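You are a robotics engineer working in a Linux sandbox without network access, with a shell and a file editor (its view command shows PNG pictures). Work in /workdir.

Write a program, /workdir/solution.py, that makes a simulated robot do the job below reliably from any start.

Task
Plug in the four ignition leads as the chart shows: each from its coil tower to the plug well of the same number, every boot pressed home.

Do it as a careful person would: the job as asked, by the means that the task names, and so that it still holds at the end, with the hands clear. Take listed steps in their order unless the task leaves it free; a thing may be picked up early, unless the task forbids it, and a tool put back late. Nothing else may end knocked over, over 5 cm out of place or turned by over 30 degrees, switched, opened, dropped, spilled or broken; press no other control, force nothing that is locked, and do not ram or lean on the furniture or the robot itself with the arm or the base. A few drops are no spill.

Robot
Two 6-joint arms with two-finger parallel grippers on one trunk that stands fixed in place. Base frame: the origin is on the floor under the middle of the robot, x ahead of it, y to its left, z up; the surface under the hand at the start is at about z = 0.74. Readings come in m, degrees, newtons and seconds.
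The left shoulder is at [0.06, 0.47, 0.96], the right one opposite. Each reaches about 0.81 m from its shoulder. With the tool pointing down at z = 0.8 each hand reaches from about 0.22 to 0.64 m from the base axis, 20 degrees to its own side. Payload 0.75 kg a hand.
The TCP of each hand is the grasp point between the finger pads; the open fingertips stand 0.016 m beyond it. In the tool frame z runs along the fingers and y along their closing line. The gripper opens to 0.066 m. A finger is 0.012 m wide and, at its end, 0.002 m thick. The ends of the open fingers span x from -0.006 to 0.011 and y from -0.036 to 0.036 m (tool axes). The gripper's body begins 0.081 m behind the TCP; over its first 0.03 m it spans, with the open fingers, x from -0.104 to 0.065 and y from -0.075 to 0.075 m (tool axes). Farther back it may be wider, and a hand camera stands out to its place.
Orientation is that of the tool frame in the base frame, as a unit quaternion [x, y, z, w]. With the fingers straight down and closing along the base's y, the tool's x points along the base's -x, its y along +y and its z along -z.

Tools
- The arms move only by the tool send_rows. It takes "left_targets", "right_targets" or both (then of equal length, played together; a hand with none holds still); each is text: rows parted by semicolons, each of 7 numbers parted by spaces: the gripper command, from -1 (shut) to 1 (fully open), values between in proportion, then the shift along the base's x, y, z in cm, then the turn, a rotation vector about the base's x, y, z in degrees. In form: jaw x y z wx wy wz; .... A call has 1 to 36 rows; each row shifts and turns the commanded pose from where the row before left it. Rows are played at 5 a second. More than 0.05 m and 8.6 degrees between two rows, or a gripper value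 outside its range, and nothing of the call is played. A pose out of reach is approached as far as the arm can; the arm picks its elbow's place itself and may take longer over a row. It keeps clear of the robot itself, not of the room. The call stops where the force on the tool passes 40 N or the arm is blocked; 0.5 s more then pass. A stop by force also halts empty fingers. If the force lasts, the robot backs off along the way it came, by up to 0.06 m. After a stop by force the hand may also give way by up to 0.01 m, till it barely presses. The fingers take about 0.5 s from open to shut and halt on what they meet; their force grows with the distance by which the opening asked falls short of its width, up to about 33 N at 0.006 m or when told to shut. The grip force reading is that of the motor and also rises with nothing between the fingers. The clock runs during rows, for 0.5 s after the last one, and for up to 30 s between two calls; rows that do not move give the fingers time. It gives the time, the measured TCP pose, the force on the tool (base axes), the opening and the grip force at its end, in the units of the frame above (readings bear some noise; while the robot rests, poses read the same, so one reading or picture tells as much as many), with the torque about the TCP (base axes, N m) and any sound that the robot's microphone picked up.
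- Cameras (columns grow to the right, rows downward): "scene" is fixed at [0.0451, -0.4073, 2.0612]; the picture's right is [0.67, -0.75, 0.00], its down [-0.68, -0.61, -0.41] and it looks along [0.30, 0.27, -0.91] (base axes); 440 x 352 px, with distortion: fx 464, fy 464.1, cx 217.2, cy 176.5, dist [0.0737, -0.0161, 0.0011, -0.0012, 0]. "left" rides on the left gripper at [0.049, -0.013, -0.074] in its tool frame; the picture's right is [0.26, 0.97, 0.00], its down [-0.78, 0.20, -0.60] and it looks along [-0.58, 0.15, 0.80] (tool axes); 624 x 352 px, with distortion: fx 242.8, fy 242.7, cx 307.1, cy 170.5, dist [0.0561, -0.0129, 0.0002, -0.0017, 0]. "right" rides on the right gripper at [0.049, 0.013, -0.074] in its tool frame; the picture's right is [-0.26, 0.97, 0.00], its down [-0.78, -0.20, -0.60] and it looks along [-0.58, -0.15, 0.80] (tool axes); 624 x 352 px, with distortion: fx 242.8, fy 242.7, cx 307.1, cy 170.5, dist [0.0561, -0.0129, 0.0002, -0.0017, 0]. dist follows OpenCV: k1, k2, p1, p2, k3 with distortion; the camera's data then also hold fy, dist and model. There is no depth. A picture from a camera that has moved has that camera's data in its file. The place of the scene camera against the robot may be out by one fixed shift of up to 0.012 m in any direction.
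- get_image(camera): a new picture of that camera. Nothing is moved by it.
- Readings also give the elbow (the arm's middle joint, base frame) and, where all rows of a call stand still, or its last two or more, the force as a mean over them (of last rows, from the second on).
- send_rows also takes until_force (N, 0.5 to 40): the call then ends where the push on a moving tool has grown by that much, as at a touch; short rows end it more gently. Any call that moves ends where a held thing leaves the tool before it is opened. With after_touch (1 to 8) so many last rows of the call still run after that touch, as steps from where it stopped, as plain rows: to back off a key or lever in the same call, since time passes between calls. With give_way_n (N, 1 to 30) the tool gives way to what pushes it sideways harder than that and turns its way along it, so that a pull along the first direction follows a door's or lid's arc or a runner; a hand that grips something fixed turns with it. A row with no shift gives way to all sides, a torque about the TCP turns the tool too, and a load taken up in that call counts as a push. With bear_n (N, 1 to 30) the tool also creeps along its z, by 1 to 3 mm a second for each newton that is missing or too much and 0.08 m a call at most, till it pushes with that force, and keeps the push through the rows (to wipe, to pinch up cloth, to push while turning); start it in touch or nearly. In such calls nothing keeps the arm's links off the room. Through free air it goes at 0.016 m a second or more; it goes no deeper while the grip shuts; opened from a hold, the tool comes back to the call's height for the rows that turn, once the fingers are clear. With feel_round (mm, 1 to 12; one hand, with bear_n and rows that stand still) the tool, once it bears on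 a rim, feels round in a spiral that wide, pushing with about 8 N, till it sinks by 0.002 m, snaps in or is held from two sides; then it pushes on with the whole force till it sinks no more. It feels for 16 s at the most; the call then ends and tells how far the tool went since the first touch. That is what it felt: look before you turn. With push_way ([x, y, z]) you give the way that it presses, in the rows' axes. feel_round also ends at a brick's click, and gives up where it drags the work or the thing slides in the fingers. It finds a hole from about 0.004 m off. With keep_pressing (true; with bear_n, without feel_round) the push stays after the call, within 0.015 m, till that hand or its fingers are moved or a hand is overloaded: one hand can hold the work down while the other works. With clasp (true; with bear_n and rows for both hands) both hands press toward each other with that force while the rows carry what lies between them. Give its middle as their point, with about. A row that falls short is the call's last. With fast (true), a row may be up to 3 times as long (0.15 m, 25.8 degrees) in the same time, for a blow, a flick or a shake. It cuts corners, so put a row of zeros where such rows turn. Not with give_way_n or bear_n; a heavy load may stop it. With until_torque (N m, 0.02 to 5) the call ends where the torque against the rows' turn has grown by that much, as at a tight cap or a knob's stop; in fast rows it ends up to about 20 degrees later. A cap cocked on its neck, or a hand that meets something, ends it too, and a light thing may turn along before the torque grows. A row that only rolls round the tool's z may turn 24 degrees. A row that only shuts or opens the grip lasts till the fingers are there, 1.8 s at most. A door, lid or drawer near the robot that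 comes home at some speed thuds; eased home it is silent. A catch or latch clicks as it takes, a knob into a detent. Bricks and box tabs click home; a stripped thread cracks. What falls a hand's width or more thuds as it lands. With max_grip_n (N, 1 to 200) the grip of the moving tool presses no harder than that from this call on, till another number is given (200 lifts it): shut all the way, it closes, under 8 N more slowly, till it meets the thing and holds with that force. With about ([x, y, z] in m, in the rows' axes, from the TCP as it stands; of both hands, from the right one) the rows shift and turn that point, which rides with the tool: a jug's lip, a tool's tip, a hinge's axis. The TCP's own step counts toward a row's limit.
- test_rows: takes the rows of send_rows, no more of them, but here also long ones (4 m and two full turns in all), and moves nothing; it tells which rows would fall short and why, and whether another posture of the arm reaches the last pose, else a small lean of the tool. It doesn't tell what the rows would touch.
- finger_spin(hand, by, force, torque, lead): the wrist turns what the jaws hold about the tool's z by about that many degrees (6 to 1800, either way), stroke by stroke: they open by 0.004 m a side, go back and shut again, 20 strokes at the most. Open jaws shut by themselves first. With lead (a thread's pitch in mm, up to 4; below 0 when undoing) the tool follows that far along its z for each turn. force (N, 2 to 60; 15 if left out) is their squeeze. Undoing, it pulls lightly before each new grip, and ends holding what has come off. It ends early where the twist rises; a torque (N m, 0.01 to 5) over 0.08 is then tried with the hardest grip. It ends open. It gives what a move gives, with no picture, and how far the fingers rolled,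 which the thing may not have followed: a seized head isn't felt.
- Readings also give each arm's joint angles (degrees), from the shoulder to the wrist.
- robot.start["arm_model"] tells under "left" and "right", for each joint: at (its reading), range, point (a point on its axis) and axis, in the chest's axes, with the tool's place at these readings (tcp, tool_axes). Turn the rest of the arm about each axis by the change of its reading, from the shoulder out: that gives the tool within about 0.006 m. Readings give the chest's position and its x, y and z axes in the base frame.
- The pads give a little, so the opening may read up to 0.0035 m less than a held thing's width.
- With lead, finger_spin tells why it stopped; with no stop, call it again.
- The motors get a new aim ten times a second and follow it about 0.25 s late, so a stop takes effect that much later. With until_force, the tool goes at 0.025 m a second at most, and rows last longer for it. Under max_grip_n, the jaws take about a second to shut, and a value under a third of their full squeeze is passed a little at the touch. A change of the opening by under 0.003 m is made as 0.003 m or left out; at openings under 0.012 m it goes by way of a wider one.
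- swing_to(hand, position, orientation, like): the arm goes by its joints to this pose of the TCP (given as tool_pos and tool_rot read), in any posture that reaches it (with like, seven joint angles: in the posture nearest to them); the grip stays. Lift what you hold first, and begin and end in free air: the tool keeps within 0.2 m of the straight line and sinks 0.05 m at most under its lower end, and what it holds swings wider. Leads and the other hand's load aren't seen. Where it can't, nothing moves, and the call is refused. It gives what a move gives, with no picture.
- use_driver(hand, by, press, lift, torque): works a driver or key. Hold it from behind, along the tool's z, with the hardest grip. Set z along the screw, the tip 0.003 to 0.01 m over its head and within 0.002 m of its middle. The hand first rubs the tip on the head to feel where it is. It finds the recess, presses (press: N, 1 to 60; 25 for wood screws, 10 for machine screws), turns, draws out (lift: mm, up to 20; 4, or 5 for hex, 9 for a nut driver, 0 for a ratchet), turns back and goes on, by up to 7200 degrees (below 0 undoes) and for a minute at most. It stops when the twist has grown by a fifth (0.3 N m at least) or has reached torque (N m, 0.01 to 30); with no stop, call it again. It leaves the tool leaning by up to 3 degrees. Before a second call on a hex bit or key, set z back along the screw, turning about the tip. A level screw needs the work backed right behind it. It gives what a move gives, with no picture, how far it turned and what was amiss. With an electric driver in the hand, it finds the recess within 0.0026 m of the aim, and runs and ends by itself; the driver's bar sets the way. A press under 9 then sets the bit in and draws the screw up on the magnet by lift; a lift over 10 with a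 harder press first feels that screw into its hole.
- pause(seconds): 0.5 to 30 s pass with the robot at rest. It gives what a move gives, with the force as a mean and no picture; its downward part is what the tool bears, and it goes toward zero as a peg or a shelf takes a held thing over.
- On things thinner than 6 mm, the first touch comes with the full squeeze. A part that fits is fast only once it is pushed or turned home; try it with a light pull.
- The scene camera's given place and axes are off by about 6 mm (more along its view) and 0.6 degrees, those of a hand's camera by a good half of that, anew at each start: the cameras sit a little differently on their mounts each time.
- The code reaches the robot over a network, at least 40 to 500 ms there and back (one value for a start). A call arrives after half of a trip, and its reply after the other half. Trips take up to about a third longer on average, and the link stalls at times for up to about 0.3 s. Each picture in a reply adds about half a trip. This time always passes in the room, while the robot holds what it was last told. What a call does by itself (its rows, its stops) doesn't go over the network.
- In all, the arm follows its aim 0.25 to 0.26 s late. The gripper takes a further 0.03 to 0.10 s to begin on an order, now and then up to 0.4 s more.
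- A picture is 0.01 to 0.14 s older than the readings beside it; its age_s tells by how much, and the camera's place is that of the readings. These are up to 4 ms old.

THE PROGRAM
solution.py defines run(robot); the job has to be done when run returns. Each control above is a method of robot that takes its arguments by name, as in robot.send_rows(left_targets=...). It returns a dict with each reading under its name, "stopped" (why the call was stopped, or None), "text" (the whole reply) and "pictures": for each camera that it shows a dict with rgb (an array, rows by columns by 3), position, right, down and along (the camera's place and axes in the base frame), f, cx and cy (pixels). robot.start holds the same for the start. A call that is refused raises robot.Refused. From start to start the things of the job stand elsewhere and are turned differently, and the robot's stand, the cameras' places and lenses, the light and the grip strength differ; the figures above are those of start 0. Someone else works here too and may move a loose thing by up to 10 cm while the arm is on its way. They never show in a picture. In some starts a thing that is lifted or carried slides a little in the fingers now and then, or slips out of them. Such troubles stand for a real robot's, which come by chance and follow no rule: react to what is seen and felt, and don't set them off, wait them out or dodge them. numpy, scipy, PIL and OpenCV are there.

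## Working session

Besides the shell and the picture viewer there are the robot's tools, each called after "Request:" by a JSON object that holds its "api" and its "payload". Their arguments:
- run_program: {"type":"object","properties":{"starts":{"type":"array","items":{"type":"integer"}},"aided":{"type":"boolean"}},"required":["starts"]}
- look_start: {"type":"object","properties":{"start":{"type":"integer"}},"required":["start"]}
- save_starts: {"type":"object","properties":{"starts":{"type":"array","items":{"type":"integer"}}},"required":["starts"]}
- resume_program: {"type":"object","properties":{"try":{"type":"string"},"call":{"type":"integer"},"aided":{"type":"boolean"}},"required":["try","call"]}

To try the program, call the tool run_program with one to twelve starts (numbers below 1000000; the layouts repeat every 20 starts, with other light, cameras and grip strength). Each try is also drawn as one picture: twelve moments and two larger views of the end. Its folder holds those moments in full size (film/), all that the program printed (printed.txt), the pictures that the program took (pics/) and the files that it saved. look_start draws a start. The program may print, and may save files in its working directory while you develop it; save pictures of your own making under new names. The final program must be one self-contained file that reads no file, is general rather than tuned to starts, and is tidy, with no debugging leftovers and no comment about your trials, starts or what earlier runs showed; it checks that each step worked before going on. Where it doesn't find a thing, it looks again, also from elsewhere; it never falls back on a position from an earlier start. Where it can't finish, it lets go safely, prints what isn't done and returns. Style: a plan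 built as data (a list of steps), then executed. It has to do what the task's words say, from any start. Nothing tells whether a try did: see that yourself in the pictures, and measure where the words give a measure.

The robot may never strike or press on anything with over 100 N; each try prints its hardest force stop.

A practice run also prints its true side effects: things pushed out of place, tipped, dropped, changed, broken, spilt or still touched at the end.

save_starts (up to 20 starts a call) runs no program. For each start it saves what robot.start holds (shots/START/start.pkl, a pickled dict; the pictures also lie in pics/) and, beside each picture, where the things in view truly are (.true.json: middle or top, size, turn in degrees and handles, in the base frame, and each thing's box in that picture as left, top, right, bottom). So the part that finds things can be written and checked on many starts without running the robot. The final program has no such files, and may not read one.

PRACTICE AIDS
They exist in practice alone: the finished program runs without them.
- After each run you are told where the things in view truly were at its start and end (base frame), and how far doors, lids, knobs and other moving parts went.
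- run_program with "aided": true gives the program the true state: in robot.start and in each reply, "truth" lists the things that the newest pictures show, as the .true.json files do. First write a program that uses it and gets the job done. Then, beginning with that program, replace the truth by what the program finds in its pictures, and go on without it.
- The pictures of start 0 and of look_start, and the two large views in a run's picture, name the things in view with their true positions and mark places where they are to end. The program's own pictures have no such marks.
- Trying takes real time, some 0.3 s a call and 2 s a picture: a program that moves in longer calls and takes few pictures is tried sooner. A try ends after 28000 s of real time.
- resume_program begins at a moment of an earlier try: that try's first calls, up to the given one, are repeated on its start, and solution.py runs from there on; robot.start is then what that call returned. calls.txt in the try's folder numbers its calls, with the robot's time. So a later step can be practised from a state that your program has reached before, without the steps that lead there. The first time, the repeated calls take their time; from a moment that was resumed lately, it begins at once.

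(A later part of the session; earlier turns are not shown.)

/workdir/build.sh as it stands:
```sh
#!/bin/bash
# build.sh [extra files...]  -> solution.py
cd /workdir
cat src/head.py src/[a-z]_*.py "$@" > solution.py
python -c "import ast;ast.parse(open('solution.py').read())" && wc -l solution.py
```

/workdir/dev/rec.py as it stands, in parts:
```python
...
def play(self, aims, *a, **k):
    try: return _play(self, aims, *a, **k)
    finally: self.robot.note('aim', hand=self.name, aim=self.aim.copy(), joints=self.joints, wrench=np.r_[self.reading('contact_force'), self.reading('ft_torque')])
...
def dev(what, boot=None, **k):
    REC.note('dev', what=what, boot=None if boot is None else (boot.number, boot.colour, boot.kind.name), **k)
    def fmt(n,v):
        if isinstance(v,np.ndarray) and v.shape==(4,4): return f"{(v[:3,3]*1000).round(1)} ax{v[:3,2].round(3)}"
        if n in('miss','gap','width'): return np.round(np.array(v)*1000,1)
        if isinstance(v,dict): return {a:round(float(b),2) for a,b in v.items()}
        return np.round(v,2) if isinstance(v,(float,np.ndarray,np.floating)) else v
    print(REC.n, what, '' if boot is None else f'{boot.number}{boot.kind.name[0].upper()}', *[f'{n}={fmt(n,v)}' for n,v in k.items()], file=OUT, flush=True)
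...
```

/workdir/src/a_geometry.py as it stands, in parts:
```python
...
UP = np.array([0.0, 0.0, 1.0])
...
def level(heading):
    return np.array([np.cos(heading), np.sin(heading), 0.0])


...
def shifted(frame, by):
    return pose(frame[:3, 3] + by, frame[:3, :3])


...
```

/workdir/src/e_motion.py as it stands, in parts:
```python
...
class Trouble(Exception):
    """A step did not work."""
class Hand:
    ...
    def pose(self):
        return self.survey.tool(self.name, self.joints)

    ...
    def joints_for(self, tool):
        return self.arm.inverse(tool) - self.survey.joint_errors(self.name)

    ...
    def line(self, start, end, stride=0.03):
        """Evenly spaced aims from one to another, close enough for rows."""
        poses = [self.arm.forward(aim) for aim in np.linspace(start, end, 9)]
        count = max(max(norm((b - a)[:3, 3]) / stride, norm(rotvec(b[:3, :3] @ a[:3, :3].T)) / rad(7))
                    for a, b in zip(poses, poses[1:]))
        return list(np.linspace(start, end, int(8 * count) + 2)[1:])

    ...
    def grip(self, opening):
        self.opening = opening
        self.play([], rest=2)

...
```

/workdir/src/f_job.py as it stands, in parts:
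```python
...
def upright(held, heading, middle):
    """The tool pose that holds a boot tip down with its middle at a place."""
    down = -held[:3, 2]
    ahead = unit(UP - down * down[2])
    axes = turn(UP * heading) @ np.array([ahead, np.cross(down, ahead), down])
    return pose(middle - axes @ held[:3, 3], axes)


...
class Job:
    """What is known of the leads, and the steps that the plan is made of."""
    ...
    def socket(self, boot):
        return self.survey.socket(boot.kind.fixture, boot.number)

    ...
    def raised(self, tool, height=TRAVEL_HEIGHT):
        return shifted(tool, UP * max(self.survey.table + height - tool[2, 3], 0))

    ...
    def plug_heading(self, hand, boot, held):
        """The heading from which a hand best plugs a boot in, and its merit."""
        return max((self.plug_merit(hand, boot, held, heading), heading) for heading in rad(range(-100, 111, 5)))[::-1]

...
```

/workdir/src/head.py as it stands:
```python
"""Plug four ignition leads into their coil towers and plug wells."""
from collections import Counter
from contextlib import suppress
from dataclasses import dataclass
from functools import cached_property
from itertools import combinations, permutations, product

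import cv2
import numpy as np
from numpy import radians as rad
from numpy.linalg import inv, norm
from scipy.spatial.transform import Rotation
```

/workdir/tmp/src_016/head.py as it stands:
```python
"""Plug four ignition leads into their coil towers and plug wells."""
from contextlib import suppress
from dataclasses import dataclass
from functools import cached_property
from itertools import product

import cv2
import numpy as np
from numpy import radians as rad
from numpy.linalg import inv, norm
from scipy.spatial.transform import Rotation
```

```bash
cd /workdir && python dev/brief.py 23; cat runs/023_start2141/printed.txt | head; ls runs/023_start2141 | head -20
```

```text
== 023_start1040 checks {(3,1):1} 1L:-0.2 2L:-0.8 3L:-1.4 4L:-0.9 1S:-1.2 2S:-0.1(q0.44 s0.94) 3S:-1.6(q0.51 s1.00) 4S:0.8
 85 1S f0.8 q0.88 R52 q0.89 q0.92 w13 hd45 P5(2mm 17N) P13(17mm 32N!) g-1.3
146 3L f1.0 q0.90 L68(m0.5) q0.91 q0.90 w13 hd-30 P15(39mm 27N!) g-1.0
192 3S f0.8 q0.87/dip28 R60 q0.88/dip28 q0.85/dip29 w13 hd45 P13(17mm 31N!) g-1.0
== 023_start2141 checks {(4,2):2} 1L:-0.5 2L:-1.0 3L:-0.2 4L:0.0 1S:-0.0(q0.64 s1.00) 2S:-1.0(q0.44 s0.73) 3S:-0.0(q0.59 s1.00) 4S:-0.4
 89 1S f0.6 q0.90 R52 q0.91 q0.92 w13 hd45 P15(18mm 36N!) g-0.6
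135 3L f1.0 q0.89 L68(m0.5) q0.89 q0.89 w14 hd-30 P6(2mm 17N) P18(39mm 27N!) g-0.8
292 4S f0.7 q0.93/dip31 R52 q0.88/dip31 q0.91/dip31 w13 hd45 H[4 0 3] H[4 0 3] P10(18mm 21N!) g-0.7
379 2S f0.7 q0.87 R52 q0.89 q0.90 w13 hd45 P5(4mm 16N) P5(3mm 16N) P5(2mm 16N) P5(1mm 18N) P15(18mm 30N!) g-0.7(q0.66)
== 023_start3262 checks {} 1L:0.5 2L:-0.9 3L:-1.5 4L:-0.5 1S:-0.1 2S:-2.2(q0.51 s0.74) 3S:-1.2(q0.57 s1.00) 4S:0.1
123 3L f1.0 q0.95 R52r-15(m-0.2) q0.89 q0.92/rest-1.8 w13 hd5 P13(40mm 20N!) g-1.0
344 2S f0.6 q0.91 R52 q0.91 q0.91 w13 miss[-3 -2  0] hd45 P12(19mm 28N!) g-1.7
== 023_start4383 checks {} 1L:0.7 2L:-0.4 3L:-0.7 4L:0.0 1S:-0.1 2S:-0.8(q0.60 s0.67) 3S:-0.7(q0.60 s1.00) 4S:-0.8(q0.59 s0.84)
353 2S f0.7 q0.91 R52 q0.90 q0.91 w13 hd50 P14(19mm 32N!) g-1.7(q0.64)
== 023_start5404 checks {} 1L:-0.7 2L:0.6 3L:-1.2 4L:-0.4 1S:-0.6(q0.67 s1.00) 2S:-1.9(q0.54 s0.77) 3S:-0.4(q0.66 s1.00) 4S:-0.1
131 3L f1.0 q0.94 L52r-15(m-0.1) q0.92 q0.93 w13 miss[ 0  0 -3] hd-35 P15(38mm 15N!) g-0.7
221 4L f1.0 q0.94 R46(m0.5) q0.92/rest-2.2 q0.91/rest-2.9 w13 hd-10 P13(39mm 22N!) g-1.3
353 2S f0.7 q0.88 R52 q0.90 q0.90 w13 hd45 P13(18mm 33N!) g-1.2(q0.66)
== 023_start6525 checks {(3,4):7} 1L:0.7 2L:0.5 3L:-0.3 4L:0.4 1S:-0.6 2S:-0.8(q0.56 s0.98) 3S:-1.0(q0.59 s1.00) 4S:-1.1
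125 3L f1.0 q0.81 L68 q0.58 q0.76 w14 miss[-1  1 -3] hd-10 P14(41mm 30N!) g-0.8
258 4S f0.8 q0.83/dip52 R52r15 q0.88/dip51 q0.87/dip51 w14 hd55 P4(2mm 15N) P13(19mm 26N!) g-1.2
== 023_start7646 checks NOSIGHT {} 1L:-0.0 2L:0.1 3L:-0.2 4L:-1.2 1S:-0.2 2S:0.2(q0.52 s0.85) 3S:-0.5(q0.57 s1.00) 4S:0.3
 93 1S f0.8 q0.85 R52r15 q0.85/rest1.6 q0.81 w13 H[ 3  0 12] hd55 H[ 3  0 13] H[ 3  0 13] P11(18mm 18N!) g-1.0
== 023_start8767 checks {} 1L:-0.2 2L:-0.1 3L:0.5 4L:-0.2 1S:-0.9 2S:-0.9(q0.65 s0.98) 3S:-0.9(q0.60 s0.99) 4S:-0.4
263 4S f0.9 q0.93/dip36 R52r30 q0.91/dip35 q0.93/dip36 w13 hd45 P5(3mm 15N) P8(17mm 19N!) g-0.8
calls.txt
dev.txt
film
film.png
log.pkl
pics
printed.txt
solution.py
```

```bash
cd /workdir && ls shots | tr '\n' ' '; ls shots/0 shots/0/pics; python - <<'E'
import json,glob
t=json.load(open(glob.glob('/workdir/shots/0/pics/*scene.true.json')[0]))
print(str(t)[:900])
E
```

```text
0 1 10 11 12 13 14 15 16 17 18 19 2 3 4 5 6 7 8 9 shots/0:
pics
start.pkl

shots/0/pics:
000_left.json
000_left.png
000_left.true.json
000_right.json
000_right.png
000_right.true.json
000_scene.json
000_scene.png
000_scene.true.json
{'time_s': 0.0, 'things': [{'name': 'red ignition lead', 'centre': [0.449, -0.093, 0.744], 'corners': [[0.447, 0.207, 0.75], [0.45, -0.393, 0.75], [0.45, -0.393, 0.75], [0.447, 0.207, 0.75]], 'top_z': 0.75, 'box': [155, 141, 305, 267]}, {'name': 'red long boot', 'centre': [0.447, 0.248, 0.75], 'size': [0.021, 0.021, 0.086], 'yaw': -91.0, 'tilt': 90, 'foot_top_z': [0.74, 0.761], 'box': [144, 130, 157, 143]}, {'name': 'red short boot', 'centre': [0.45, -0.422, 0.75], 'size': [0.021, 0.021, 0.063], 'yaw': 91.0, 'tilt': 90, 'foot_top_z': [0.74, 0.761], 'box': [304, 266, 323, 283]}, {'name': 'yellow ignition lead', 'centre': [0.317, -0.123, 0.744], 'corners':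 [[0.306, 0.157, 0.751], [0.329, -0.403, 0.75], [0.329, -0.403, 0.75], [0.306, 0.157, 0.751]], 'top_z': 0.751, 'box': [133, 181, 281, 302]}, {'name': 'yellow long boot', 'centre': [0.304, 0.197, 0.75], 'size': [0.021, 0.021, 0.086], 'yaw'
```

```bash
cd /workdir && cat src/a_geometry.py src/b_pictures.py src/c_survey.py
```

```text
# ---------------------------------------------------------------- geometry

UP = np.array([0.0, 0.0, 1.0])
TOOL_DOWN = np.diag([-1.0, 1.0, -1.0])


def unit(v):
    return v / np.maximum(np.linalg.norm(v, axis=-1, keepdims=True), 1e-12)


def wrap(angle):
    return (angle + np.pi) % (2 * np.pi) - np.pi


def turn(rotvec):
    return cv2.Rodrigues(np.asarray(rotvec, float))[0]


def rotvec(matrix):
    return Rotation.from_matrix(matrix).as_rotvec()


def level(heading):
    return np.array([np.cos(heading), np.sin(heading), 0.0])


def pose(position=(0, 0, 0), axes=np.eye(3)):
    result = np.eye(4)
    result[:3, :3], result[:3, 3] = axes, position
    return result


def nudge(six):
    """The pose of a shift and a rotation vector."""
    return pose(six[:3], turn(six[3:]))


def place(frame, points):
    return np.asarray(points) @ frame[:3, :3].T + frame[:3, 3]


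def shifted(frame, by):
    return pose(frame[:3, 3] + by, frame[:3, :3])


def rolled(frame, angle):
    return frame @ pose(axes=turn(UP * angle))


def tool_pose(where, heading, lean, point=(0, 0, 0)):
    """The pose that brings a point of the tool to a place, the fingers leaning from straight down towards a heading."""
    axes = turn(UP * heading) @ turn([0, -lean, 0]) @ TOOL_DOWN
    return pose(np.asarray(where) - axes @ point, axes)


def slopes(function, at, step=1e-5):
    """The value of a function and its Jacobian."""
    value = function(at)
    return value, np.stack([(function(at + step * e) - value) / step for e in np.eye(len(at))], -1)


class Arm:
    """Kinematics of one arm: waist, shoulder, elbow and a three-joint wrist."""

    JOINTS = [0, 1, 3, 4, 5, 6]

    def __init__(self, model, chest):
        self.low, self.high = np.radians(model["range"])[self.JOINTS].T
        self.low[[2, 4]] = rad(12), rad(6)  # elbow and wrist stay bent
        self.points = place(chest, model["point"])[self.JOINTS]
        self.axes = unit(np.array(model["axis"])[self.JOINTS] @ chest[:3, :3].T)
        axes = Rotation.from_matrix(np.transpose(model["tool_axes"])).as_matrix()
        self.tool = self.first_pose = chest @ pose(model["tcp"], axes)
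        self.tool, self.points, self.axes = self.chain(-np.radians(model["at"])[self.JOINTS])
        self.shoulder, elbow, wrist = self.points[[1, 2, 4]]
        self.upper, self.fore = np.linalg.norm([elbow - self.shoulder, wrist - elbow], axis=1)
        self.wrist_in_tool = place(inv(self.tool), wrist)
        self.zero = self.arm_angles(elbow - self.shoulder, wrist - elbow)

    @staticmethod
    def arm_angles(upper, fore):
        rise = np.arctan2(upper[2], upper[0])
        return np.array([0.0, -rise, rise - np.arctan2(fore[2], fore[0])])

    def chain(self, joints):
        """The tool pose, and a point on and the direction of each joint's axis."""
        moved, points, axes = np.eye(4), [], []
        for point, axis, angle in zip(self.points, self.axes, joints):
            points.append(place(moved, point))
            axes.append(moved[:3, :3] @ axis)
            rotation = turn(axis * angle)
            moved = moved @ pose(point - rotation @ point, rotation)
        return moved @ self.tool, np.array(points), np.array(axes)

    def forward(self, joints):
        return self.chain(joints)[0]

    def jacobian(self, joints):
        tool, points, axes = self.chain(joints)
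        return np.hstack([np.cross(axes, tool[:3, 3] - points), axes]).T

    def bearing(self, position):
        return np.arctan2(*(position - self.shoulder)[1::-1])

    def inverse(self, tool):
        """Joint angles with the elbow up and the wrist bent forwards; straight if out of reach."""
        wrist = place(tool, self.wrist_in_tool)
        span = wrist - self.shoulder
        length = np.linalg.norm(span)
        a, b = self.upper, self.fore
        bend = np.arccos(np.clip((length**2 - a * a - b * b) / (2 * a * b), -1, 1))
        rise = np.arcsin(span[2] / length) + np.arctan2(b * np.sin(bend), a + b * np.cos(bend))
        first = np.array([self.bearing(wrist) * self.axes[0, 2], -rise, bend]) - self.zero
        straight, _, axes = self.chain(np.r_[first, 0, 0, 0])
        basis = np.column_stack([axes[3], axes[4], np.cross(axes[3], axes[4])])
        rest = basis.T @ tool[:3, :3] @ straight[:3, :3].T @ basis
        last = Rotation.from_matrix(rest).as_euler("XYX")
        return np.r_[first, last * [1, 1, np.sign(axes[3] @ axes[5])]]

# ---------------------------------------------------------------- pictures

# The outer edge, the end and the inner edge of a shut finger, and its knuckle, in the tool frame.
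FINGER_EDGES = np.array([[[14.4, 15.2, -14.3], [8.7, 3.6, 13.4]], [[4.5, 0, 16.3], [0, 0, 16.3]],
                         [[-2.2, 0.2, 14.1], [-9.3, 2.2, -5.6]]]) / 1000
FINGER_PARTS = [np.array([[18.5, 23.7, -34.4], [8.2, 2.5, 15.9], [6, 0, 16.3], [-1.4, 0, 16.3], [-23, 6, -44],
                          [-5, 35, -60]]) / 1000,
                np.array([[18, 20, -32], [23, 30, -41], [26, 34, -50], [23, 34, -62], [15, 8, -62]]) / 1000]
STEP = np.array([-1, -1, -1, 0, 1, 1, 1]) / 3
RIDGE = np.array([-1, -0.5, 0, 1, 1, 1, 0, -0.5, -1]) / 3


def ramp(values, zero, one):
    return np.clip((values - zero) / (one - zero), 0, 1)


class View:
    """A picture of a hand's camera; `camera` is the best guess of where it was taken from."""

    def __init__(self, picture, opening):
        self.rgb = picture["rgb"].astype(np.float32)
        self.grey = np.log(self.rgb.mean(2) + 12)
        self.focal = np.array([picture["f"], picture.get("fy", picture["f"])])
        self.centre = np.array([picture["cx"], picture["cy"]])
        self.distortion = np.array(picture.get("dist", np.zeros(5)), float)
        self.read = pose(picture["position"], np.column_stack([picture[k] for k in ("right", "down", "along")]))
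        self.camera, self.opening = self.read, opening
        self.tool, self.rings = None, []  # set by the survey
        self.free = np.ones(self.grey.shape, np.float32)

    @cached_property
    def colours(self):
        """For each colour, how much each pixel is of it, from 0 to 1."""
        red, green, blue = np.moveaxis(np.log(cv2.GaussianBlur(self.rgb, None, 0.6) + 8), 2, 0)
        a, b = red - green, blue - green
        return {
            "red": ramp(a + b, 0.35, 0.6) * ramp(a, 0.45, 0.7),
            "yellow": ramp(-b, 0.55, 0.8) * ramp(a, -0.25, -0.1) * ramp(a, 0.55, 0.4),
            "green": ramp(-a, 0.2, 0.45) * ramp(-b, 0.0, 0.2),
            "blue": ramp(b, 0.2, 0.42) * ramp(-a, 0.1, 0.3),
            "stem": ramp(a + b, 0.08, 0.22) * ramp(a, 0.2, 0.35) * ramp(a, 1.05, 0.85),
            "brass": ramp(-b, 0.42, 0.65) * ramp(a, -0.1, 0.05),
            "dark": ramp(self.rgb.max(2), 125, 85) * ramp(np.hypot(a, b), 0.55, 0.3),
        }

    @cached_property
    def features(self):
        """Pictures that get brighter from a boot's body, stem or pin to what lies behind."""
        red, green, blue = np.moveaxis(self.rgb, 2, 0)
        return {"value": self.rgb.max(2) / 150, "stem": (2 * green - red - blue) / 80,
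                "brass": np.log((blue + 12) / (green + 12)) * 0.7}

    def hide_fingers(self, tool):
        for side in (1, -1):
            for part in FINGER_PARTS:
                corners = self.project(place(tool, (part + [0, self.opening / 2, 0]) * [1, side, 1]))
                cv2.fillConvexPoly(self.free, cv2.convexHull(corners.astype(np.int32)), 0)
        self.free = cv2.erode(self.free, np.ones((5, 5)))

    def project(self, points, camera=None):
        local = place(inv(self.camera if camera is None else camera), points)
        flat = local[..., :2] / np.maximum(local[..., 2:], 1e-3)
        k1, k2, p1, p2, k3 = self.distortion
        x, y = np.moveaxis(np.clip(flat, -20, 20), -1, 0)
        r2 = np.minimum(x * x + y * y, 3)
        gain = 1 + r2 * (k1 + r2 * (k2 + r2 * k3)) + 2 * (p1 * y + p2 * x)
        return np.stack([x * gain + p2 * r2, y * gain + p1 * r2], -1) * self.focal + self.centre

    def rays(self, pixels):
        flat = (np.reshape(pixels, (-1, 1, 2)) - self.centre) / self.focal
        flat = cv2.undistortPoints(flat, np.eye(3), self.distortion)[:, 0]
        return unit(np.column_stack([flat, np.ones(len(flat))])) @ self.camera[:3, :3].T

    def on_level(self, rays, height):
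        origin = self.camera[:3, 3]
        return origin + rays * ((height - origin[2]) / np.minimum(rays[:, 2], -0.05))[:, None]

    @staticmethod
    def sample(image, pixels, border=cv2.BORDER_REPLICATE):
        grid = np.reshape(pixels, (-1, pixels.shape[-2], 2)).astype(np.float32)
        values = cv2.remap(image, grid, None, cv2.INTER_LINEAR, borderMode=border)
        return values.reshape(pixels.shape[:-1] + image.shape[2:])

    def shows(self, pixels):
        return self.sample(self.free, pixels, cv2.BORDER_CONSTANT) > 0.99

    def profiles(self, image, pixels, normals, reach):
        """The image along each normal, in steps of half a pixel."""
        steps = np.arange(-2 * reach, 2 * reach + 1) / 2
        return self.sample(image, pixels[:, None] + steps[:, None] * normals[:, None])


def best_match(profiles, kernel):
    """Where (pixels from the middle) and how strongly each profile matches a kernel."""
    response = np.lib.stride_tricks.sliding_window_view(profiles, len(kernel), 1) @ kernel
    offsets = (np.arange(response.shape[1]) - response.shape[1] // 2) / 2
    inner = response[:, 1:-1]
    peaks = (inner >= response[:, :-2]) & (inner >= response[:, 2:])
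    nearness = 1 - 0.5 * (offsets[1:-1] / offsets[-1]) ** 2
    best, rows = (inner * peaks * nearness).argmax(1), np.arange(len(inner))
    before, top, after = (response[rows, best + k] for k in range(3))
    between = np.clip((before - after) / np.minimum(before - 2 * top + after, -1e-9) / 4, -0.25, 0.25)
    return offsets[best + 1] + between, top * peaks[rows, best]


def adjust(misses, guess, prior, information, rounds=3):
    """Robust least squares of misses (in standard deviations) under a Gaussian prior."""
    for _ in range(rounds):
        miss, jacobian = slopes(misses, guess)
        weighted = jacobian.T / (1 + (miss / 2) ** 2)
        total = information + weighted @ jacobian
        guess = guess - np.linalg.solve(total, weighted @ miss + information @ (guess - prior))
    return guess, inv(total)


def circle(count):
    angles = np.arange(count) * 2 * np.pi / count
    return np.column_stack([np.cos(angles), np.sin(angles), np.zeros(count)])

# ---------------------------------------------------------------- sockets and calibration


@dataclass(eq=False)
class Fixture:
    """A block with four numbered sockets, each of which shows as a ring on its top."""

    name: str
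    sockets: dict  # number: place on the top
    shades: list  # (radius, brightness up to that radius) of a socket from above
    edges: list  # (radius, kernel of the brightness outwards)
    half_size: tuple


COVER = Fixture("cover", {n: (0, (2.5 - n) * 0.088, 0) for n in (1, 2, 3, 4)},
                [(0.0083, 0), (0.0114, 1), (0.0158, 0), (0.021, 1)],
                [(0.01145, -STEP), (0.01586, STEP)], (0.052, 0.19))
COIL = Fixture("coil", {1: (0.024, 0.029, 0), 2: (-0.024, -0.029, 0), 3: (-0.024, 0.029, 0), 4: (0.024, -0.029, 0)},
               [(0.0041, 0), (0.0055, 1), (0.008, 0.1)], [(0.0048, RIDGE)], (0.042, 0.046))
COVER_HEIGHT = 0.06


class Survey:
    """A Kalman filter over the arms' errors, the cameras' mounts and the places of the fixtures.

    For each hand it holds six lasting joint errors, six that change as the arm moves, and the
    error of the camera's mount; for each fixture its place and its turn about the vertical.
    """

    HANDS = {"left": 0, "right": 18}
    FIXTURES = {COVER: 36, COIL: 40}
    PLAY = rad([0.05, 0.07, 0.08, 0.2, 0.2, 0.2])

    def __init__(self, start):
        chest = pose(start["chest position"], np.transpose(start["chest axes"]))
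        self.arms = {name: Arm(start["arm_model"][name], chest) for name in self.HANDS}
        self.mounts = {name: inv(arm.first_pose) @ View(start["pictures"][name], 0).read
                       for name, arm in self.arms.items()}
        hand = np.r_[rad([1, 1, 1.5, 3, 3, 3]), self.PLAY, 0.0025, 0.0025, 0.004, rad([0.35] * 3)]
        cover, coil = [0.05, 0.12, 0.004, 0.03], [0.012, 0.012, 0.002, 0.03]
        spread = np.diag(np.r_[hand, hand, cover, coil])
        spread[40:43, 36:39] = spread[36:39, 36:39]
        self.covariance = spread @ spread.T
        self.state = np.r_[np.zeros(36), 0.55, 0.08, 0.8, 0, 0.55, -0.225, 0.804, 0]
        self.last_joints = {name: np.zeros(6) for name in self.HANDS}
        self.finger_fits = {name: 0 for name in self.HANDS}
        self.found, self.filled = set(), set()

    def joint_errors(self, hand, state=None):
        return (self.state if state is None else state)[self.HANDS[hand]:][:12].reshape(2, 6).sum(0)

    def tool(self, hand, joints, state=None):
        return self.arms[hand].forward(joints + self.joint_errors(hand, state))

    def mount(self, hand, state=None):
        return self.mounts[hand] @ nudge((self.state if state is None else state)[self.HANDS[hand] + 12:][:6])

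    def frame(self, fixture, state=None):
        *position, yaw = (self.state if state is None else state)[self.FIXTURES[fixture]:][:4]
        return pose(position, turn(UP * yaw))

    def socket(self, fixture, number, state=None):
        return place(self.frame(fixture, state), fixture.sockets[number])

    @property
    def table(self):
        return self.frame(COVER)[2, 3] - COVER_HEIGHT

    def register(self, hand, view):
        """Learn from the empty sockets in a picture, and set where it was taken from."""
        joints = self.arms[hand].inverse(view.read @ inv(self.mounts[hand]))
        self.forget_play(hand, joints)

        def camera(state):
            return self.tool(hand, joints, state) @ self.mount(hand, state)

        if view.opening > 0.03 and self.finger_fits[hand] < 3:
            self.fit_fingers(hand, view)
        view.camera = camera(self.state)
        view.hide_fingers(self.tool(hand, joints))
        rings = self.trusted(hand, self.match_rings(view, camera))
        while rings:
            state, covariance, sharp = self.fit_rings(view, camera, rings)
            if len(sharp) == len(rings):
                self.state, self.covariance = state, covariance
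                self.found |= {hand} | {fixture for fixture, _ in rings}
                break
            rings = self.trusted(hand, sharp)
        view.tool, view.camera, view.rings = self.tool(hand, joints), camera(self.state), list(rings)

    def trusted(self, hand, rings):
        """A fixture is first known by all its rings, and a hand's errors by three."""
        whole = {f for f in self.FIXTURES if all((f, n) in rings for n in f.sockets)}
        rings = {key: pixel for key, pixel in rings.items() if key[0] in whole | self.found}
        return rings if hand in self.found or len(rings) >= 3 else {}

    def fit_fingers(self, hand, view):
        """Learn where the camera sits from the outline of the open fingers."""
        lines = [(np.linspace(*edge[::side], 8) + [0, view.opening / 2, 0]) * [1, side, 1]
                 for side in (1, -1) for edge in FINGER_EDGES]
        guess, information = self.state, inv(self.covariance)
        for reach, noise in ((18, 4), (12, 2.5), (6, 1.5), (4, 1.5)):
            pixels = view.project(lines, self.mount(hand, guess))
            normals = np.repeat(unit(pixels[:, -1] - pixels[:, 0])[:, ::-1] * [-1, 1], 8, 0)
            pixels = pixels.reshape(-1, 2)
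            offsets, strengths = best_match(view.profiles(view.grey, pixels, normals, reach), STEP)

            def misses(state):
                moved = view.project(np.vstack(lines), self.mount(hand, state)) - pixels
                return ((moved * normals).sum(1) - offsets) * (strengths > 0.15) / noise

            guess, covariance = adjust(misses, guess, self.state, information, 2)
        if np.mean((strengths > 0.15) & (abs(offsets) < 1)) > 0.7:
            self.state, self.covariance = guess, covariance
            self.finger_fits[hand] += 1

    def forget_play(self, hand, joints):
        keep, at = np.ones(len(self.state)), self.HANDS[hand] + 6 + np.arange(6)
        keep[at] = 0.95 * np.exp(-norm(joints - self.last_joints[hand]) / rad(25))
        self.state = self.state * keep
        self.covariance = self.covariance * np.outer(keep, keep)
        self.covariance[at, at] += self.PLAY**2 * (1 - keep[at] ** 2)
        self.last_joints[hand] = joints

    def match_rings(self, view, camera):
        """The pixels of the rings that best fit the pattern of the sockets, if only one set does."""
        keys = [(f, n) for f in self.FIXTURES for n in f.sockets
                if (f, n) not in self.filled and norm(self.socket(f, n) - view.camera[:3, 3]) < 90 * f.edges[-1][0]]
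        if not keys:
            return {}
        heights = np.array([self.socket(*key)[2] for key in keys])

        def seeming_places(state):
            points = place(view.camera @ inv(camera(state)), [self.socket(*key, state) for key in keys])
            return view.on_level(unit(points - view.camera[:3, 3]), heights)[:, :2].ravel()

        expected, jacobian = slopes(seeming_places, self.state)
        spread = jacobian @ self.covariance @ jacobian.T + 0.002**2 * np.eye(len(expected))
        reaches = np.minimum(3.5 * np.sqrt(np.diag(spread)), 0.3).reshape(-1, 2)
        candidates = [ring_candidates(view, key[0], self.socket(*key), reach) for key, reach in zip(keys, reaches)]
        sets = [grow_set((k, c), candidates, expected, spread) for k in range(len(keys)) for c in range(len(candidates[k]))]
        if not sets:
            return {}
        score, chosen = max(sets, key=lambda item: item[0])
        rival = max([s for s, other in sets if not set(other) & set(chosen)], default=0)
        if score < rival + 0.4:
            return {}
        return {keys[k]: view.project(np.r_[candidates[k][c][:2], heights[k]]) for k, c in chosen}

    def fit_rings(self, view, camera, rings):
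        """The state and covariance that fit the rings' edges, and the rings whose edges agree."""
        information = inv(self.covariance)

        def project(state, offsets):
            points = np.array([self.socket(*key, state) for key in rings])
            return view.project(points[offsets[0]] + offsets[1], camera(state))

        centres = np.arange(len(rings)), 0
        seen = np.array(list(rings.values()))
        guess = self.state
        for noise in (30, 5, 1):
            guess, _ = adjust(lambda s: (project(s, centres) - seen).ravel() / noise, guess, self.state, information, 2)
        spokes = circle(24)
        edges = [(k, radius, kernel) for k, (fixture, _) in enumerate(rings) for radius, kernel in fixture.edges]
        rims = np.repeat([k for k, _, _ in edges], len(spokes)), np.vstack([spokes * radius for _, radius, _ in edges])
        for _ in range(2):
            pixels = project(guess, rims)
            loops = pixels.reshape(len(edges), -1, 2)
            normals = unit(np.roll(loops, -1, 1) - np.roll(loops, 1, 1))[..., ::-1] * [-1, 1]
            found = [best_match(view.profiles(view.grey, loop, normal, 4), kernel)
                     for loop, normal, (_, _, kernel) in zip(loops, normals, edges)]
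            offsets, strengths = np.hstack(found)
            normals, weights = normals.reshape(-1, 2), (strengths > 0.04) * view.shows(pixels) / 0.6

            def misses(state):
                return (((project(state, rims) - pixels) * normals).sum(1) - offsets) * weights

            guess, covariance = adjust(misses, guess, self.state, information, 2)
        agreed = np.bincount(rims[0], abs(misses(guess)) + 9 * (weights == 0) < 1.5) / np.bincount(rims[0])
        return guess, covariance, {key: rings[key] for key, share in zip(rings, agreed) if share > 0.45}


def ring_candidates(view, fixture, centre, reach):
    """(x, y, likeness) of the places near `centre` that look like one of the fixture's sockets."""
    size = fixture.shades[-1][0]
    pitch, half = size / 16, 16
    radii = np.hypot(*np.mgrid[-half:half + 1, -half:half + 1]) * pitch
    template = np.select([radii < radius for radius, _ in fixture.shades], [s for _, s in fixture.shades], fixture.shades[-1][1])
    template = cv2.GaussianBlur(template.astype(np.float32), None, 1.0)
    nx, ny = (np.minimum(reach / pitch, 250) + half + 2).astype(int)
    grid = centre + np.moveaxis(np.mgrid[-nx:nx + 1, -ny:ny + 1, 0:1], 0, -1)[:, :, 0] * pitch
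    pixels = view.project(grid)
    shown = view.shows(pixels)
    likeness = cv2.matchTemplate(view.sample(view.grey, pixels), template, cv2.TM_CCOEFF_NORMED)
    likeness[cv2.blur(shown.astype(np.float32), (2 * half, 2 * half))[half:-half, half:-half] < 0.8] = 0
    peaks = np.argwhere((likeness > 0.3) & (likeness == cv2.dilate(likeness, np.ones((half, half), np.uint8))))
    found = [(*grid[i + half, j + half, :2], likeness[i, j]) for i, j in peaks]
    return sorted(found, key=lambda item: -item[2])[:6]


def grow_set(seed, candidates, expected, spread):
    """Add to one (socket, candidate) pair the best pairs that agree with it. Gives (score, pairs)."""
    chosen, score, options = [], 0.0, [seed]
    while True:
        agreeing = []
        for k, c in options:
            at = slice(2 * k, 2 * k + 2)
            miss = candidates[k][c][:2] - expected[at]
            distance = miss @ np.linalg.solve(spread[at, at], miss)
            if distance < 14:
                agreeing.append((candidates[k][c][2] - 0.015 * distance, k, c, at, miss))
        if not agreeing:
            return score, chosen
        gain, k, c, at, miss = max(agreeing, key=lambda item: item[0])
        pull = spread[:, at] @ inv(spread[at, at])
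        expected, spread = expected + pull @ miss, spread - pull @ spread[at]
        chosen, score = chosen + [(k, c)], score + gain
        options = [(k, c) for k in range(len(candidates)) if k not in dict(chosen) for c in range(len(candidates[k]))]
```

```bash
cd /workdir && cat > dev/moved.py <<'E'
import sys,glob,json,pickle,numpy as np
for d in sys.argv[1:]:
  for dd in sorted(glob.glob(f'/workdir/runs/{int(d):03d}_start*'),key=lambda s:int(s.split('start')[-1])):
    s=int(dd.split('start')[-1]); T={}
    for f in glob.glob(f'/workdir/shots/{s%20}/pics/*.true.json'):
        for t in json.load(open(f))['things']: T[t['name']]=np.array(t['centre'])
    log=pickle.load(open(dd+'/log.pkl','rb')); seen={}; jumps=[]; last={}; held={}
    for k,a,r in log:
        if k!='dev': continue
        if a['what']=='measure' and a['quality']>.45:
            b=a['boot']; p=a['frame'][:3,3]
            if b[2]=='long' and b not in seen and f'{b[1]} long boot' in T: seen[b]=np.linalg.norm((p+a['frame'][:3,2]*.013-T[f'{b[1]} long boot'])[:2])
            if b in last and np.linalg.norm(p-last[b])>.012: jumps.append((b[0],b[2][0],round(1000*np.linalg.norm(p-last[b]))))
            last[b]=p
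        if a['what']=='gripped': held.pop(a['boot'],None)
        if a['what']=='held':
            b=a['boot'];h=a['held']
            if b in held:
                dp=np.linalg.norm((h-held[b])[:3,3])*1000; da=np.degrees(np.arccos(min(1,h[:3,2]@held[b][:3,2])))
                if dp>2 or da>6: jumps.append(('slide',b[0],b[2][0],round(dp,1),round(da)))
            held[b]=h
    print(s,{b[0]:round(v*1000) for b,v in seen.items()},jumps)
E
python dev/moved.py 21 22 23
```

```text
8 {1: 6, 3: 5, 4: 4, 2: 6} []
9 {1: 9, 3: 8, 4: 7, 2: 8} []
11 {3: 6, 1: 117, 4: 6, 2: 6} []
12 {1: 1, 3: 2, 4: 2, 2: 2} []
13 {1: 0, 3: 1, 4: 1, 2: 1} [('slide', 1, 's', np.float64(2.9), 2), ('slide', 1, 's', np.float64(2.8), 2), (2, 's', 18)]
34 {1: 2, 3: 3, 4: 3, 2: 4} [('slide', 4, 's', np.float64(2.1), 1)]
35 {1: 2, 3: 5, 4: 4, 2: 2} []
36 {1: 17, 3: 13, 4: 11, 2: 17} []
38 {1: 1, 3: 3, 4: 2, 2: 1} []
39 {1: 1, 3: 1, 4: 1, 2: 1} []
1040 {1: 9, 3: 10, 4: 9, 2: 8} []
2141 {1: 5, 3: 6, 4: 7, 2: 7} [('slide', 1, 's', np.float64(2.3), 4)]
3262 {1: 5, 3: 4, 4: 4, 2: 5} []
4383 {1: 5, 3: 5, 4: 5, 2: 6} []
5404 {1: 3, 3: 2, 4: 2, 2: 1} []
6525 {1: 9, 3: 8, 4: 8, 2: 8} []
7646 {1: 6, 3: 6, 4: 5, 2: 5} []
8767 {1: 7, 3: 6, 4: 7, 2: 7} []
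```

```bash
cd /workdir && cp -r src tmp/src_023 && cat > dev/drop.py <<'E'

# ---- dev: let go of some boots on the way
_carry = Job.carry
DROPS = {}
def carry(self, hand, boot, held):
    if not DROPS:
        rng = np.random.default_rng(int(abs(REC.start['pictures']['left']['f']) * 1e4) + SEED)
        keys = list(self.boots)
        DROPS.update({k: None for k in keys})
        for k in rng.choice(8, NDROP, replace=False): DROPS[keys[k]] = rng.uniform(0, 1)
    part = DROPS[boot.number, boot.kind]
    if part is None: return _carry(self, hand, boot, held)
    DROPS[boot.number, boot.kind] = None
    heading, merit = self.plug_heading(hand, boot, held)
    hover = upright(held, heading, self.socket(boot) + boot.kind.tip + UP * 0.028)
    aims = [hand.aim]
    for tool in (self.raised(hand.pose, 0.15), shifted(hover, UP * 0.03 - 0.05 * level(heading)), hover):
        aims += hand.line(aims[-1], np.clip(hand.joints_for(tool), hand.arm.low + rad(2), hand.arm.high - rad(2)), 0.025)
    hand.play(aims[1:2 + int(part * (len(aims) - 1))], 1)
    hand.grip(0.05); hand.play([], rest=3); hand.grip(0)
    dev(f"drop{part:.2f}", boot, at=hand.pose[:3, 3])
    raise Trouble("dropped on purpose")
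Job.carry = carry
SEED, NDROP = 0, 3
E
./build.sh dev/rec.py dev/drop.py
```

```text
1380 solution.py
```

Request:
{"api": "run_program", "payload": {"starts": [0,3,6,14,15,18]}}

```text
start 0: the program ran to its end; ended at 3447 s after 1762 calls; force stops 1, the hardest at 54 N; side effects: none; picture: runs/024_start0/film.png
truly, at the start (base frame, m): red ignition lead middle [0.449, -0.093, 0.744]; red long boot middle [0.447, 0.248, 0.75], turned -91.0 degrees; red short boot middle [0.45, -0.422, 0.75], turned 91.0 degrees; yellow ignition lead middle [0.317, -0.123, 0.744]; yellow long boot middle [0.304, 0.197, 0.75], turned -84.0 degrees; yellow short boot middle [0.33, -0.432, 0.75], turned -134.0 degrees; green ignition lead middle [0.425, -0.096, 0.745]; green long boot middle [0.43, 0.145, 0.75], turned -92.0 degrees; green short boot middle [0.42, -0.325, 0.75], turned -101.0 degrees; blue ignition lead middle [0.349, -0.139, 0.745]; blue long boot middle [0.35, 0.087, 0.75], turned -93.0 degrees; blue short boot middle [0.347, -0.353, 0.75], turned 83.0 degrees
truly, at the end (base frame, m): red ignition lead middle [0.593, -0.07, 0.959]; red long boot middle [0.565, 0.135, 0.805], turned -10.0 degrees; red short boot middle [0.589, -0.275, 0.821], turned -132.0 degrees; yellow ignition lead middle [0.504, -0.134, 0.932]; yellow long boot middle [0.565, 0.047, 0.805], turned -11.0 degrees; yellow short boot middle [0.541, -0.333, 0.821], turned 138.0 degrees; green ignition lead middle [0.641, -0.176, 0.841]; green long boot middle [0.669, 0.014, 0.751], turned -167.0 degrees; green short boot middle [0.541, -0.275, 0.821], turned -134.0 degrees; blue ignition lead middle [0.583, -0.232, 0.927]; blue long boot middle [0.565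, -0.129, 0.805], turned -11.0 degrees; blue short boot middle [0.589, -0.333, 0.821], turned 135.0 degrees
Trouble: dropped on purpose.
Trouble: dropped on purpose.
Trouble: the long boot 3 (green) is nowhere to be seen.
Trouble: the long boot 3 (green) is nowhere to be seen.
Trouble: the long boot 3 (green) is nowhere to be seen.
Trouble: the long boot 3 (green) is nowhere to be seen.
Trouble: the long boot 3 (green) is nowhere to be seen.
Trouble: dropped on purpose.
Trouble: the long boot 3 (green) is nowhere to be seen.
Trouble: the long boot 3 (green) is nowhere to be seen.
Trouble: the long boot 3 (green) is nowhere to be seen.
Trouble: the long boot 3 (green) is nowhere to be seen.
Trouble: the long boot 3 (green) is nowhere to be seen.
Trouble: the long boot 3 (green) is nowhere to be seen.
Not done: long boot 3 (green) not pressed home.

start 3: the program ran to its end; ended at 683 s after 497 calls; force stops 0; side effects: none; picture: runs/024_start3/film.png
truly, at the start (base frame, m): red ignition lead middle [0.415, 0.048, 0.744]; red long boot middle [0.403, 0.389, 0.75], turned -89.0 degrees; red short boot middle [0.425, -0.281, 0.75], turned 93.0 degrees; yellow ignition lead middle [0.277, -0.088, 0.744]; yellow long boot middle [0.266, 0.233, 0.75], turned -87.0 degrees; yellow short boot middle [0.306, -0.396, 0.75], turned 126.0 degrees; green ignition lead middle [0.38, -0.041, 0.745]; green long boot middle [0.379, 0.2, 0.75], turned -91.0 degrees; green short boot middle [0.381, -0.27, 0.75], turned -100.0 degrees; blue ignition lead middle [0.31, -0.014, 0.745]; blue long boot middle [0.314, 0.212, 0.75], turned -93.0 degrees; blue short boot middle [0.301, -0.229, 0.75], turned 78.0 degrees
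truly, at the end (base frame, m): red ignition lead middle [0.554, 0.028, 0.95]; red long boot middle [0.515, 0.235, 0.805], turned -6.0 degrees; red short boot middle [0.539, -0.175, 0.821], turned 145.0 degrees; yellow ignition lead middle [0.521, -0.054, 0.949]; yellow long boot middle [0.515, 0.147, 0.805], turned -10.0 degrees; yellow short boot middle [0.491, -0.233, 0.821], turned 50.0 degrees; green ignition lead middle [0.515, -0.063, 0.93]; green long boot middle [0.515, 0.059, 0.805], turned -11.0 degrees; green short boot middle [0.491, -0.175, 0.821], turned -116.0 degrees; blue ignition lead middle [0.525, -0.133, 0.926]; blue long boot middle [0.515, -0.029, 0.805], turned -15.0 degrees; blue short boot middle [0.539, -0.233, 0.821], turned 140.0 degrees
Trouble: dropped on purpose.
Trouble: dropped on purpose.
Trouble: dropped on purpose.

start 6: the program ran to its end; ended at 670 s after 479 calls; force stops 0; side effects: none; picture: runs/024_start6/film.png
truly, at the start (base frame, m): red ignition lead middle [0.39, 0.105, 0.744]; red long boot middle [0.419, 0.445, 0.75], turned -96.0 degrees; red short boot middle [0.361, -0.223, 0.75], turned 86.0 degrees; yellow ignition lead middle [0.322, 0.144, 0.744]; yellow long boot middle [0.345, 0.464, 0.75], turned -90.0 degrees; yellow short boot middle [0.3, -0.165, 0.75], turned -141.0 degrees; green ignition lead middle [0.426, 0.036, 0.745]; green long boot middle [0.436, 0.277, 0.75], turned -93.0 degrees; green short boot middle [0.416, -0.193, 0.75], turned -103.0 degrees; blue ignition lead middle [0.357, 0.074, 0.745]; blue long boot middle [0.361, 0.3, 0.75], turned -94.0 degrees; blue short boot middle [0.352, -0.14, 0.75], turned 82.0 degrees
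truly, at the end (base frame, m): red ignition lead middle [0.59, 0.08, 0.959]; red long boot middle [0.565, 0.285, 0.805], turned 11.0 degrees; red short boot middle [0.589, -0.125, 0.821], turned -126.0 degrees; yellow ignition lead middle [0.549, 0.004, 0.952]; yellow long boot middle [0.565, 0.197, 0.805], turned -4.0 degrees; yellow short boot middle [0.541, -0.183, 0.821], turned 65.0 degrees; green ignition lead middle [0.568, -0.02, 0.926]; green long boot middle [0.565, 0.109, 0.805], turned -8.0 degrees; green short boot middle [0.541, -0.126, 0.821], turned 100.0 degrees; blue ignition lead middle [0.578, -0.081, 0.927]; blue long boot middle [0.565, 0.021, 0.806], turned -9.0 degrees; blue short boot middle [0.589, -0.183, 0.821], turned 140.0 degrees
Trouble: dropped on purpose.
Trouble: dropped on purpose.
Trouble: dropped on purpose.

start 14: the program ran to its end; ended at 2007 s after 1139 calls; force stops 31, the hardest at 52 N; side effects: none; picture: runs/024_start14/film.png
truly, at the start (base frame, m): red ignition lead middle [0.379, -0.04, 0.744]; red long boot middle [0.398, 0.3, 0.75], turned -94.0 degrees; red short boot middle [0.36, -0.369, 0.75], turned -103.0 degrees; yellow ignition lead middle [0.285, -0.055, 0.744]; yellow long boot middle [0.263, 0.265, 0.75], turned -81.0 degrees; yellow short boot middle [0.299, -0.364, 0.75], turned 90.0 degrees; green ignition lead middle [0.406, -0.054, 0.745]; green long boot middle [0.409, 0.187, 0.75], turned -91.0 degrees; green short boot middle [0.403, -0.284, 0.75], turned 112.0 degrees; blue ignition lead middle [0.312, -0.022, 0.745]; blue long boot middle [0.32, 0.203, 0.75], turned -98.0 degrees; blue short boot middle [0.321, -0.237, 0.75], turned 99.0 degrees
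truly, at the end (base frame, m): red ignition lead middle [0.503, 0.005, 0.951]; red long boot middle [0.515, 0.185, 0.805], turned -12.0 degrees; red short boot middle [0.539, -0.225, 0.821], turned -127.0 degrees; yellow ignition lead middle [0.481, -0.107, 0.95]; yellow long boot middle [0.515, 0.097, 0.805], turned -11.0 degrees; yellow short boot middle [0.49, -0.282, 0.827], turned 146.0 degrees; green ignition lead middle [0.502, -0.1, 0.928]; green long boot middle [0.515, 0.009, 0.805], turned -15.0 degrees; green short boot middle [0.491, -0.225, 0.822], turned 147.0 degrees; blue ignition lead middle [0.507, -0.179, 0.916]; blue long boot middle [0.515, -0.079, 0.806], turned -16.0 degrees; blue short boot middle [0.539, -0.283, 0.822], turned 138.0 degrees
Trouble: dropped on purpose.
Trouble: dropped on purpose.
Trouble: the left arm fell short: stopped in row 5 (left hand): the force on the tool passed its limit at 40 N (the readings are from after the stop); the commanded pose is now the measured one.
Trouble: the left arm fell short: stopped in row 5 (left hand): the force on the tool passed its limit at 40 N (the readings are from after the stop); the commanded pose is now the measured one.
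Trouble: the left arm fell short: stopped in row 5 (left hand): the force on the tool passed its limit at 40 N (the readings are from after the stop); the commanded pose is now the measured one.
Trouble: the left arm fell short: stopped in row 4 (left hand): the force on the tool passed its limit at 40 N (the readings are from after the stop); the commanded pose is now the measured one.
Trouble: the left arm fell short: stopped in row 4 (left hand): the force on the tool passed its limit at 40 N (the readings are from after the stop); the commanded pose is now the measured one.
Trouble: the left arm fell short: stopped in row 3 (left hand): the force on the tool passed its limit at 40 N (the readings are from after the stop); the commanded pose is now the measured one.
Trouble: dropped on purpose.
Trouble: the right arm fell short: stopped in row 10 (right hand): the force on the tool passed its limit at 52 N (the readings are from after the stop); the commanded pose is now the measured one.
Trouble: the short boot 4 (blue) is nowhere to be seen.
Trouble: the short boot 4 (blue) is not where it was.
Trouble: the short boot 4 (blue) is nowhere to be seen.
Trouble: the short boot 4 (blue) is nowhere to be seen.
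Trouble: the short boot 4 (blue) is nowhere to be seen.
Trouble: the short boot 4 (blue) is nowhere to be seen.
Not done: short boot 4 (blue) not pressed home.

start 15: the program ran to its end; ended at 686 s after 523 calls; force stops 0; side effects: none; picture: runs/024_start15/film.png
truly, at the start (base frame, m): red ignition lead middle [0.33, -0.137, 0.744]; red long boot middle [0.317, 0.204, 0.75], turned -89.0 degrees; red short boot middle [0.342, -0.466, 0.75], turned 89.0 degrees; yellow ignition lead middle [0.268, -0.058, 0.744]; yellow long boot middle [0.275, 0.263, 0.75], turned -87.0 degrees; yellow short boot middle [0.262, -0.368, 0.75], turned -139.0 degrees; green ignition lead middle [0.393, -0.175, 0.745]; green long boot middle [0.398, 0.066, 0.75], turned -92.0 degrees; green short boot middle [0.389, -0.405, 0.75], turned -101.0 degrees; blue ignition lead middle [0.303, -0.132, 0.745]; blue long boot middle [0.297, 0.094, 0.75], turned -92.0 degrees; blue short boot middle [0.309, -0.346, 0.75], turned 85.0 degrees
truly, at the end (base frame, m): red ignition lead middle [0.549, -0.126, 0.957]; red long boot middle [0.515, 0.085, 0.806], turned -9.0 degrees; red short boot middle [0.539, -0.325, 0.821], turned 136.0 degrees; yellow ignition lead middle [0.508, -0.2, 0.951]; yellow long boot middle [0.515, -0.003, 0.805], turned -8.0 degrees; yellow short boot middle [0.491, -0.383, 0.821], turned 61.0 degrees; green ignition lead middle [0.518, -0.211, 0.93]; green long boot middle [0.515, -0.091, 0.805], turned -10.0 degrees; green short boot middle [0.491, -0.325, 0.821], turned -135.0 degrees; blue ignition lead middle [0.528, -0.281, 0.927]; blue long boot middle [0.515, -0.179, 0.805], turned -10.0 degrees; blue short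 boot middle [0.539, -0.383, 0.821], turned 135.0 degrees
Trouble: dropped on purpose.
Trouble: dropped on purpose.
Trouble: dropped on purpose.

start 18: the program ran to its end; ended at 789 s after 487 calls; force stops 0; side effects: none; picture: runs/024_start18/film.png
truly, at the start (base frame, m): red ignition lead middle [0.387, -0.001, 0.744]; red long boot middle [0.376, 0.34, 0.75], turned -90.0 degrees; red short boot middle [0.397, -0.33, 0.75], turned 89.0 degrees; yellow ignition lead middle [0.293, -0.122, 0.744]; yellow long boot middle [0.293, 0.199, 0.75], turned -86.0 degrees; yellow short boot middle [0.294, -0.432, 0.75], turned -137.0 degrees; green ignition lead middle [0.436, -0.143, 0.745]; green long boot middle [0.423, 0.097, 0.75], turned -88.0 degrees; green short boot middle [0.448, -0.373, 0.75], turned -97.0 degrees; blue ignition lead middle [0.343, -0.061, 0.745]; blue long boot middle [0.336, 0.165, 0.75], turned -91.0 degrees; blue short boot middle [0.349, -0.275, 0.75], turned 86.0 degrees
truly, at the end (base frame, m): red ignition lead middle [0.59, -0.08, 0.959]; red long boot middle [0.565, 0.135, 0.805], turned -10.0 degrees; red short boot middle [0.589, -0.275, 0.821], turned -135.0 degrees; yellow ignition lead middle [0.563, -0.15, 0.952]; yellow long boot middle [0.565, 0.047, 0.805], turned -10.0 degrees; yellow short boot middle [0.541, -0.333, 0.821], turned 145.0 degrees; green ignition lead middle [0.575, -0.175, 0.92]; green long boot middle [0.565, -0.041, 0.805], turned 4.0 degrees; green short boot middle [0.541, -0.275, 0.821], turned 135.0 degrees; blue ignition lead middle [0.581, -0.232, 0.927]; blue long boot middle [0.565, -0.129, 0.805], turned -10.0 degrees; blue short boot middle [0.589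, -0.333, 0.821], turned 135.0 degrees
Trouble: dropped on purpose.
Trouble: dropped on purpose.
Trouble: dropped on purpose.
```

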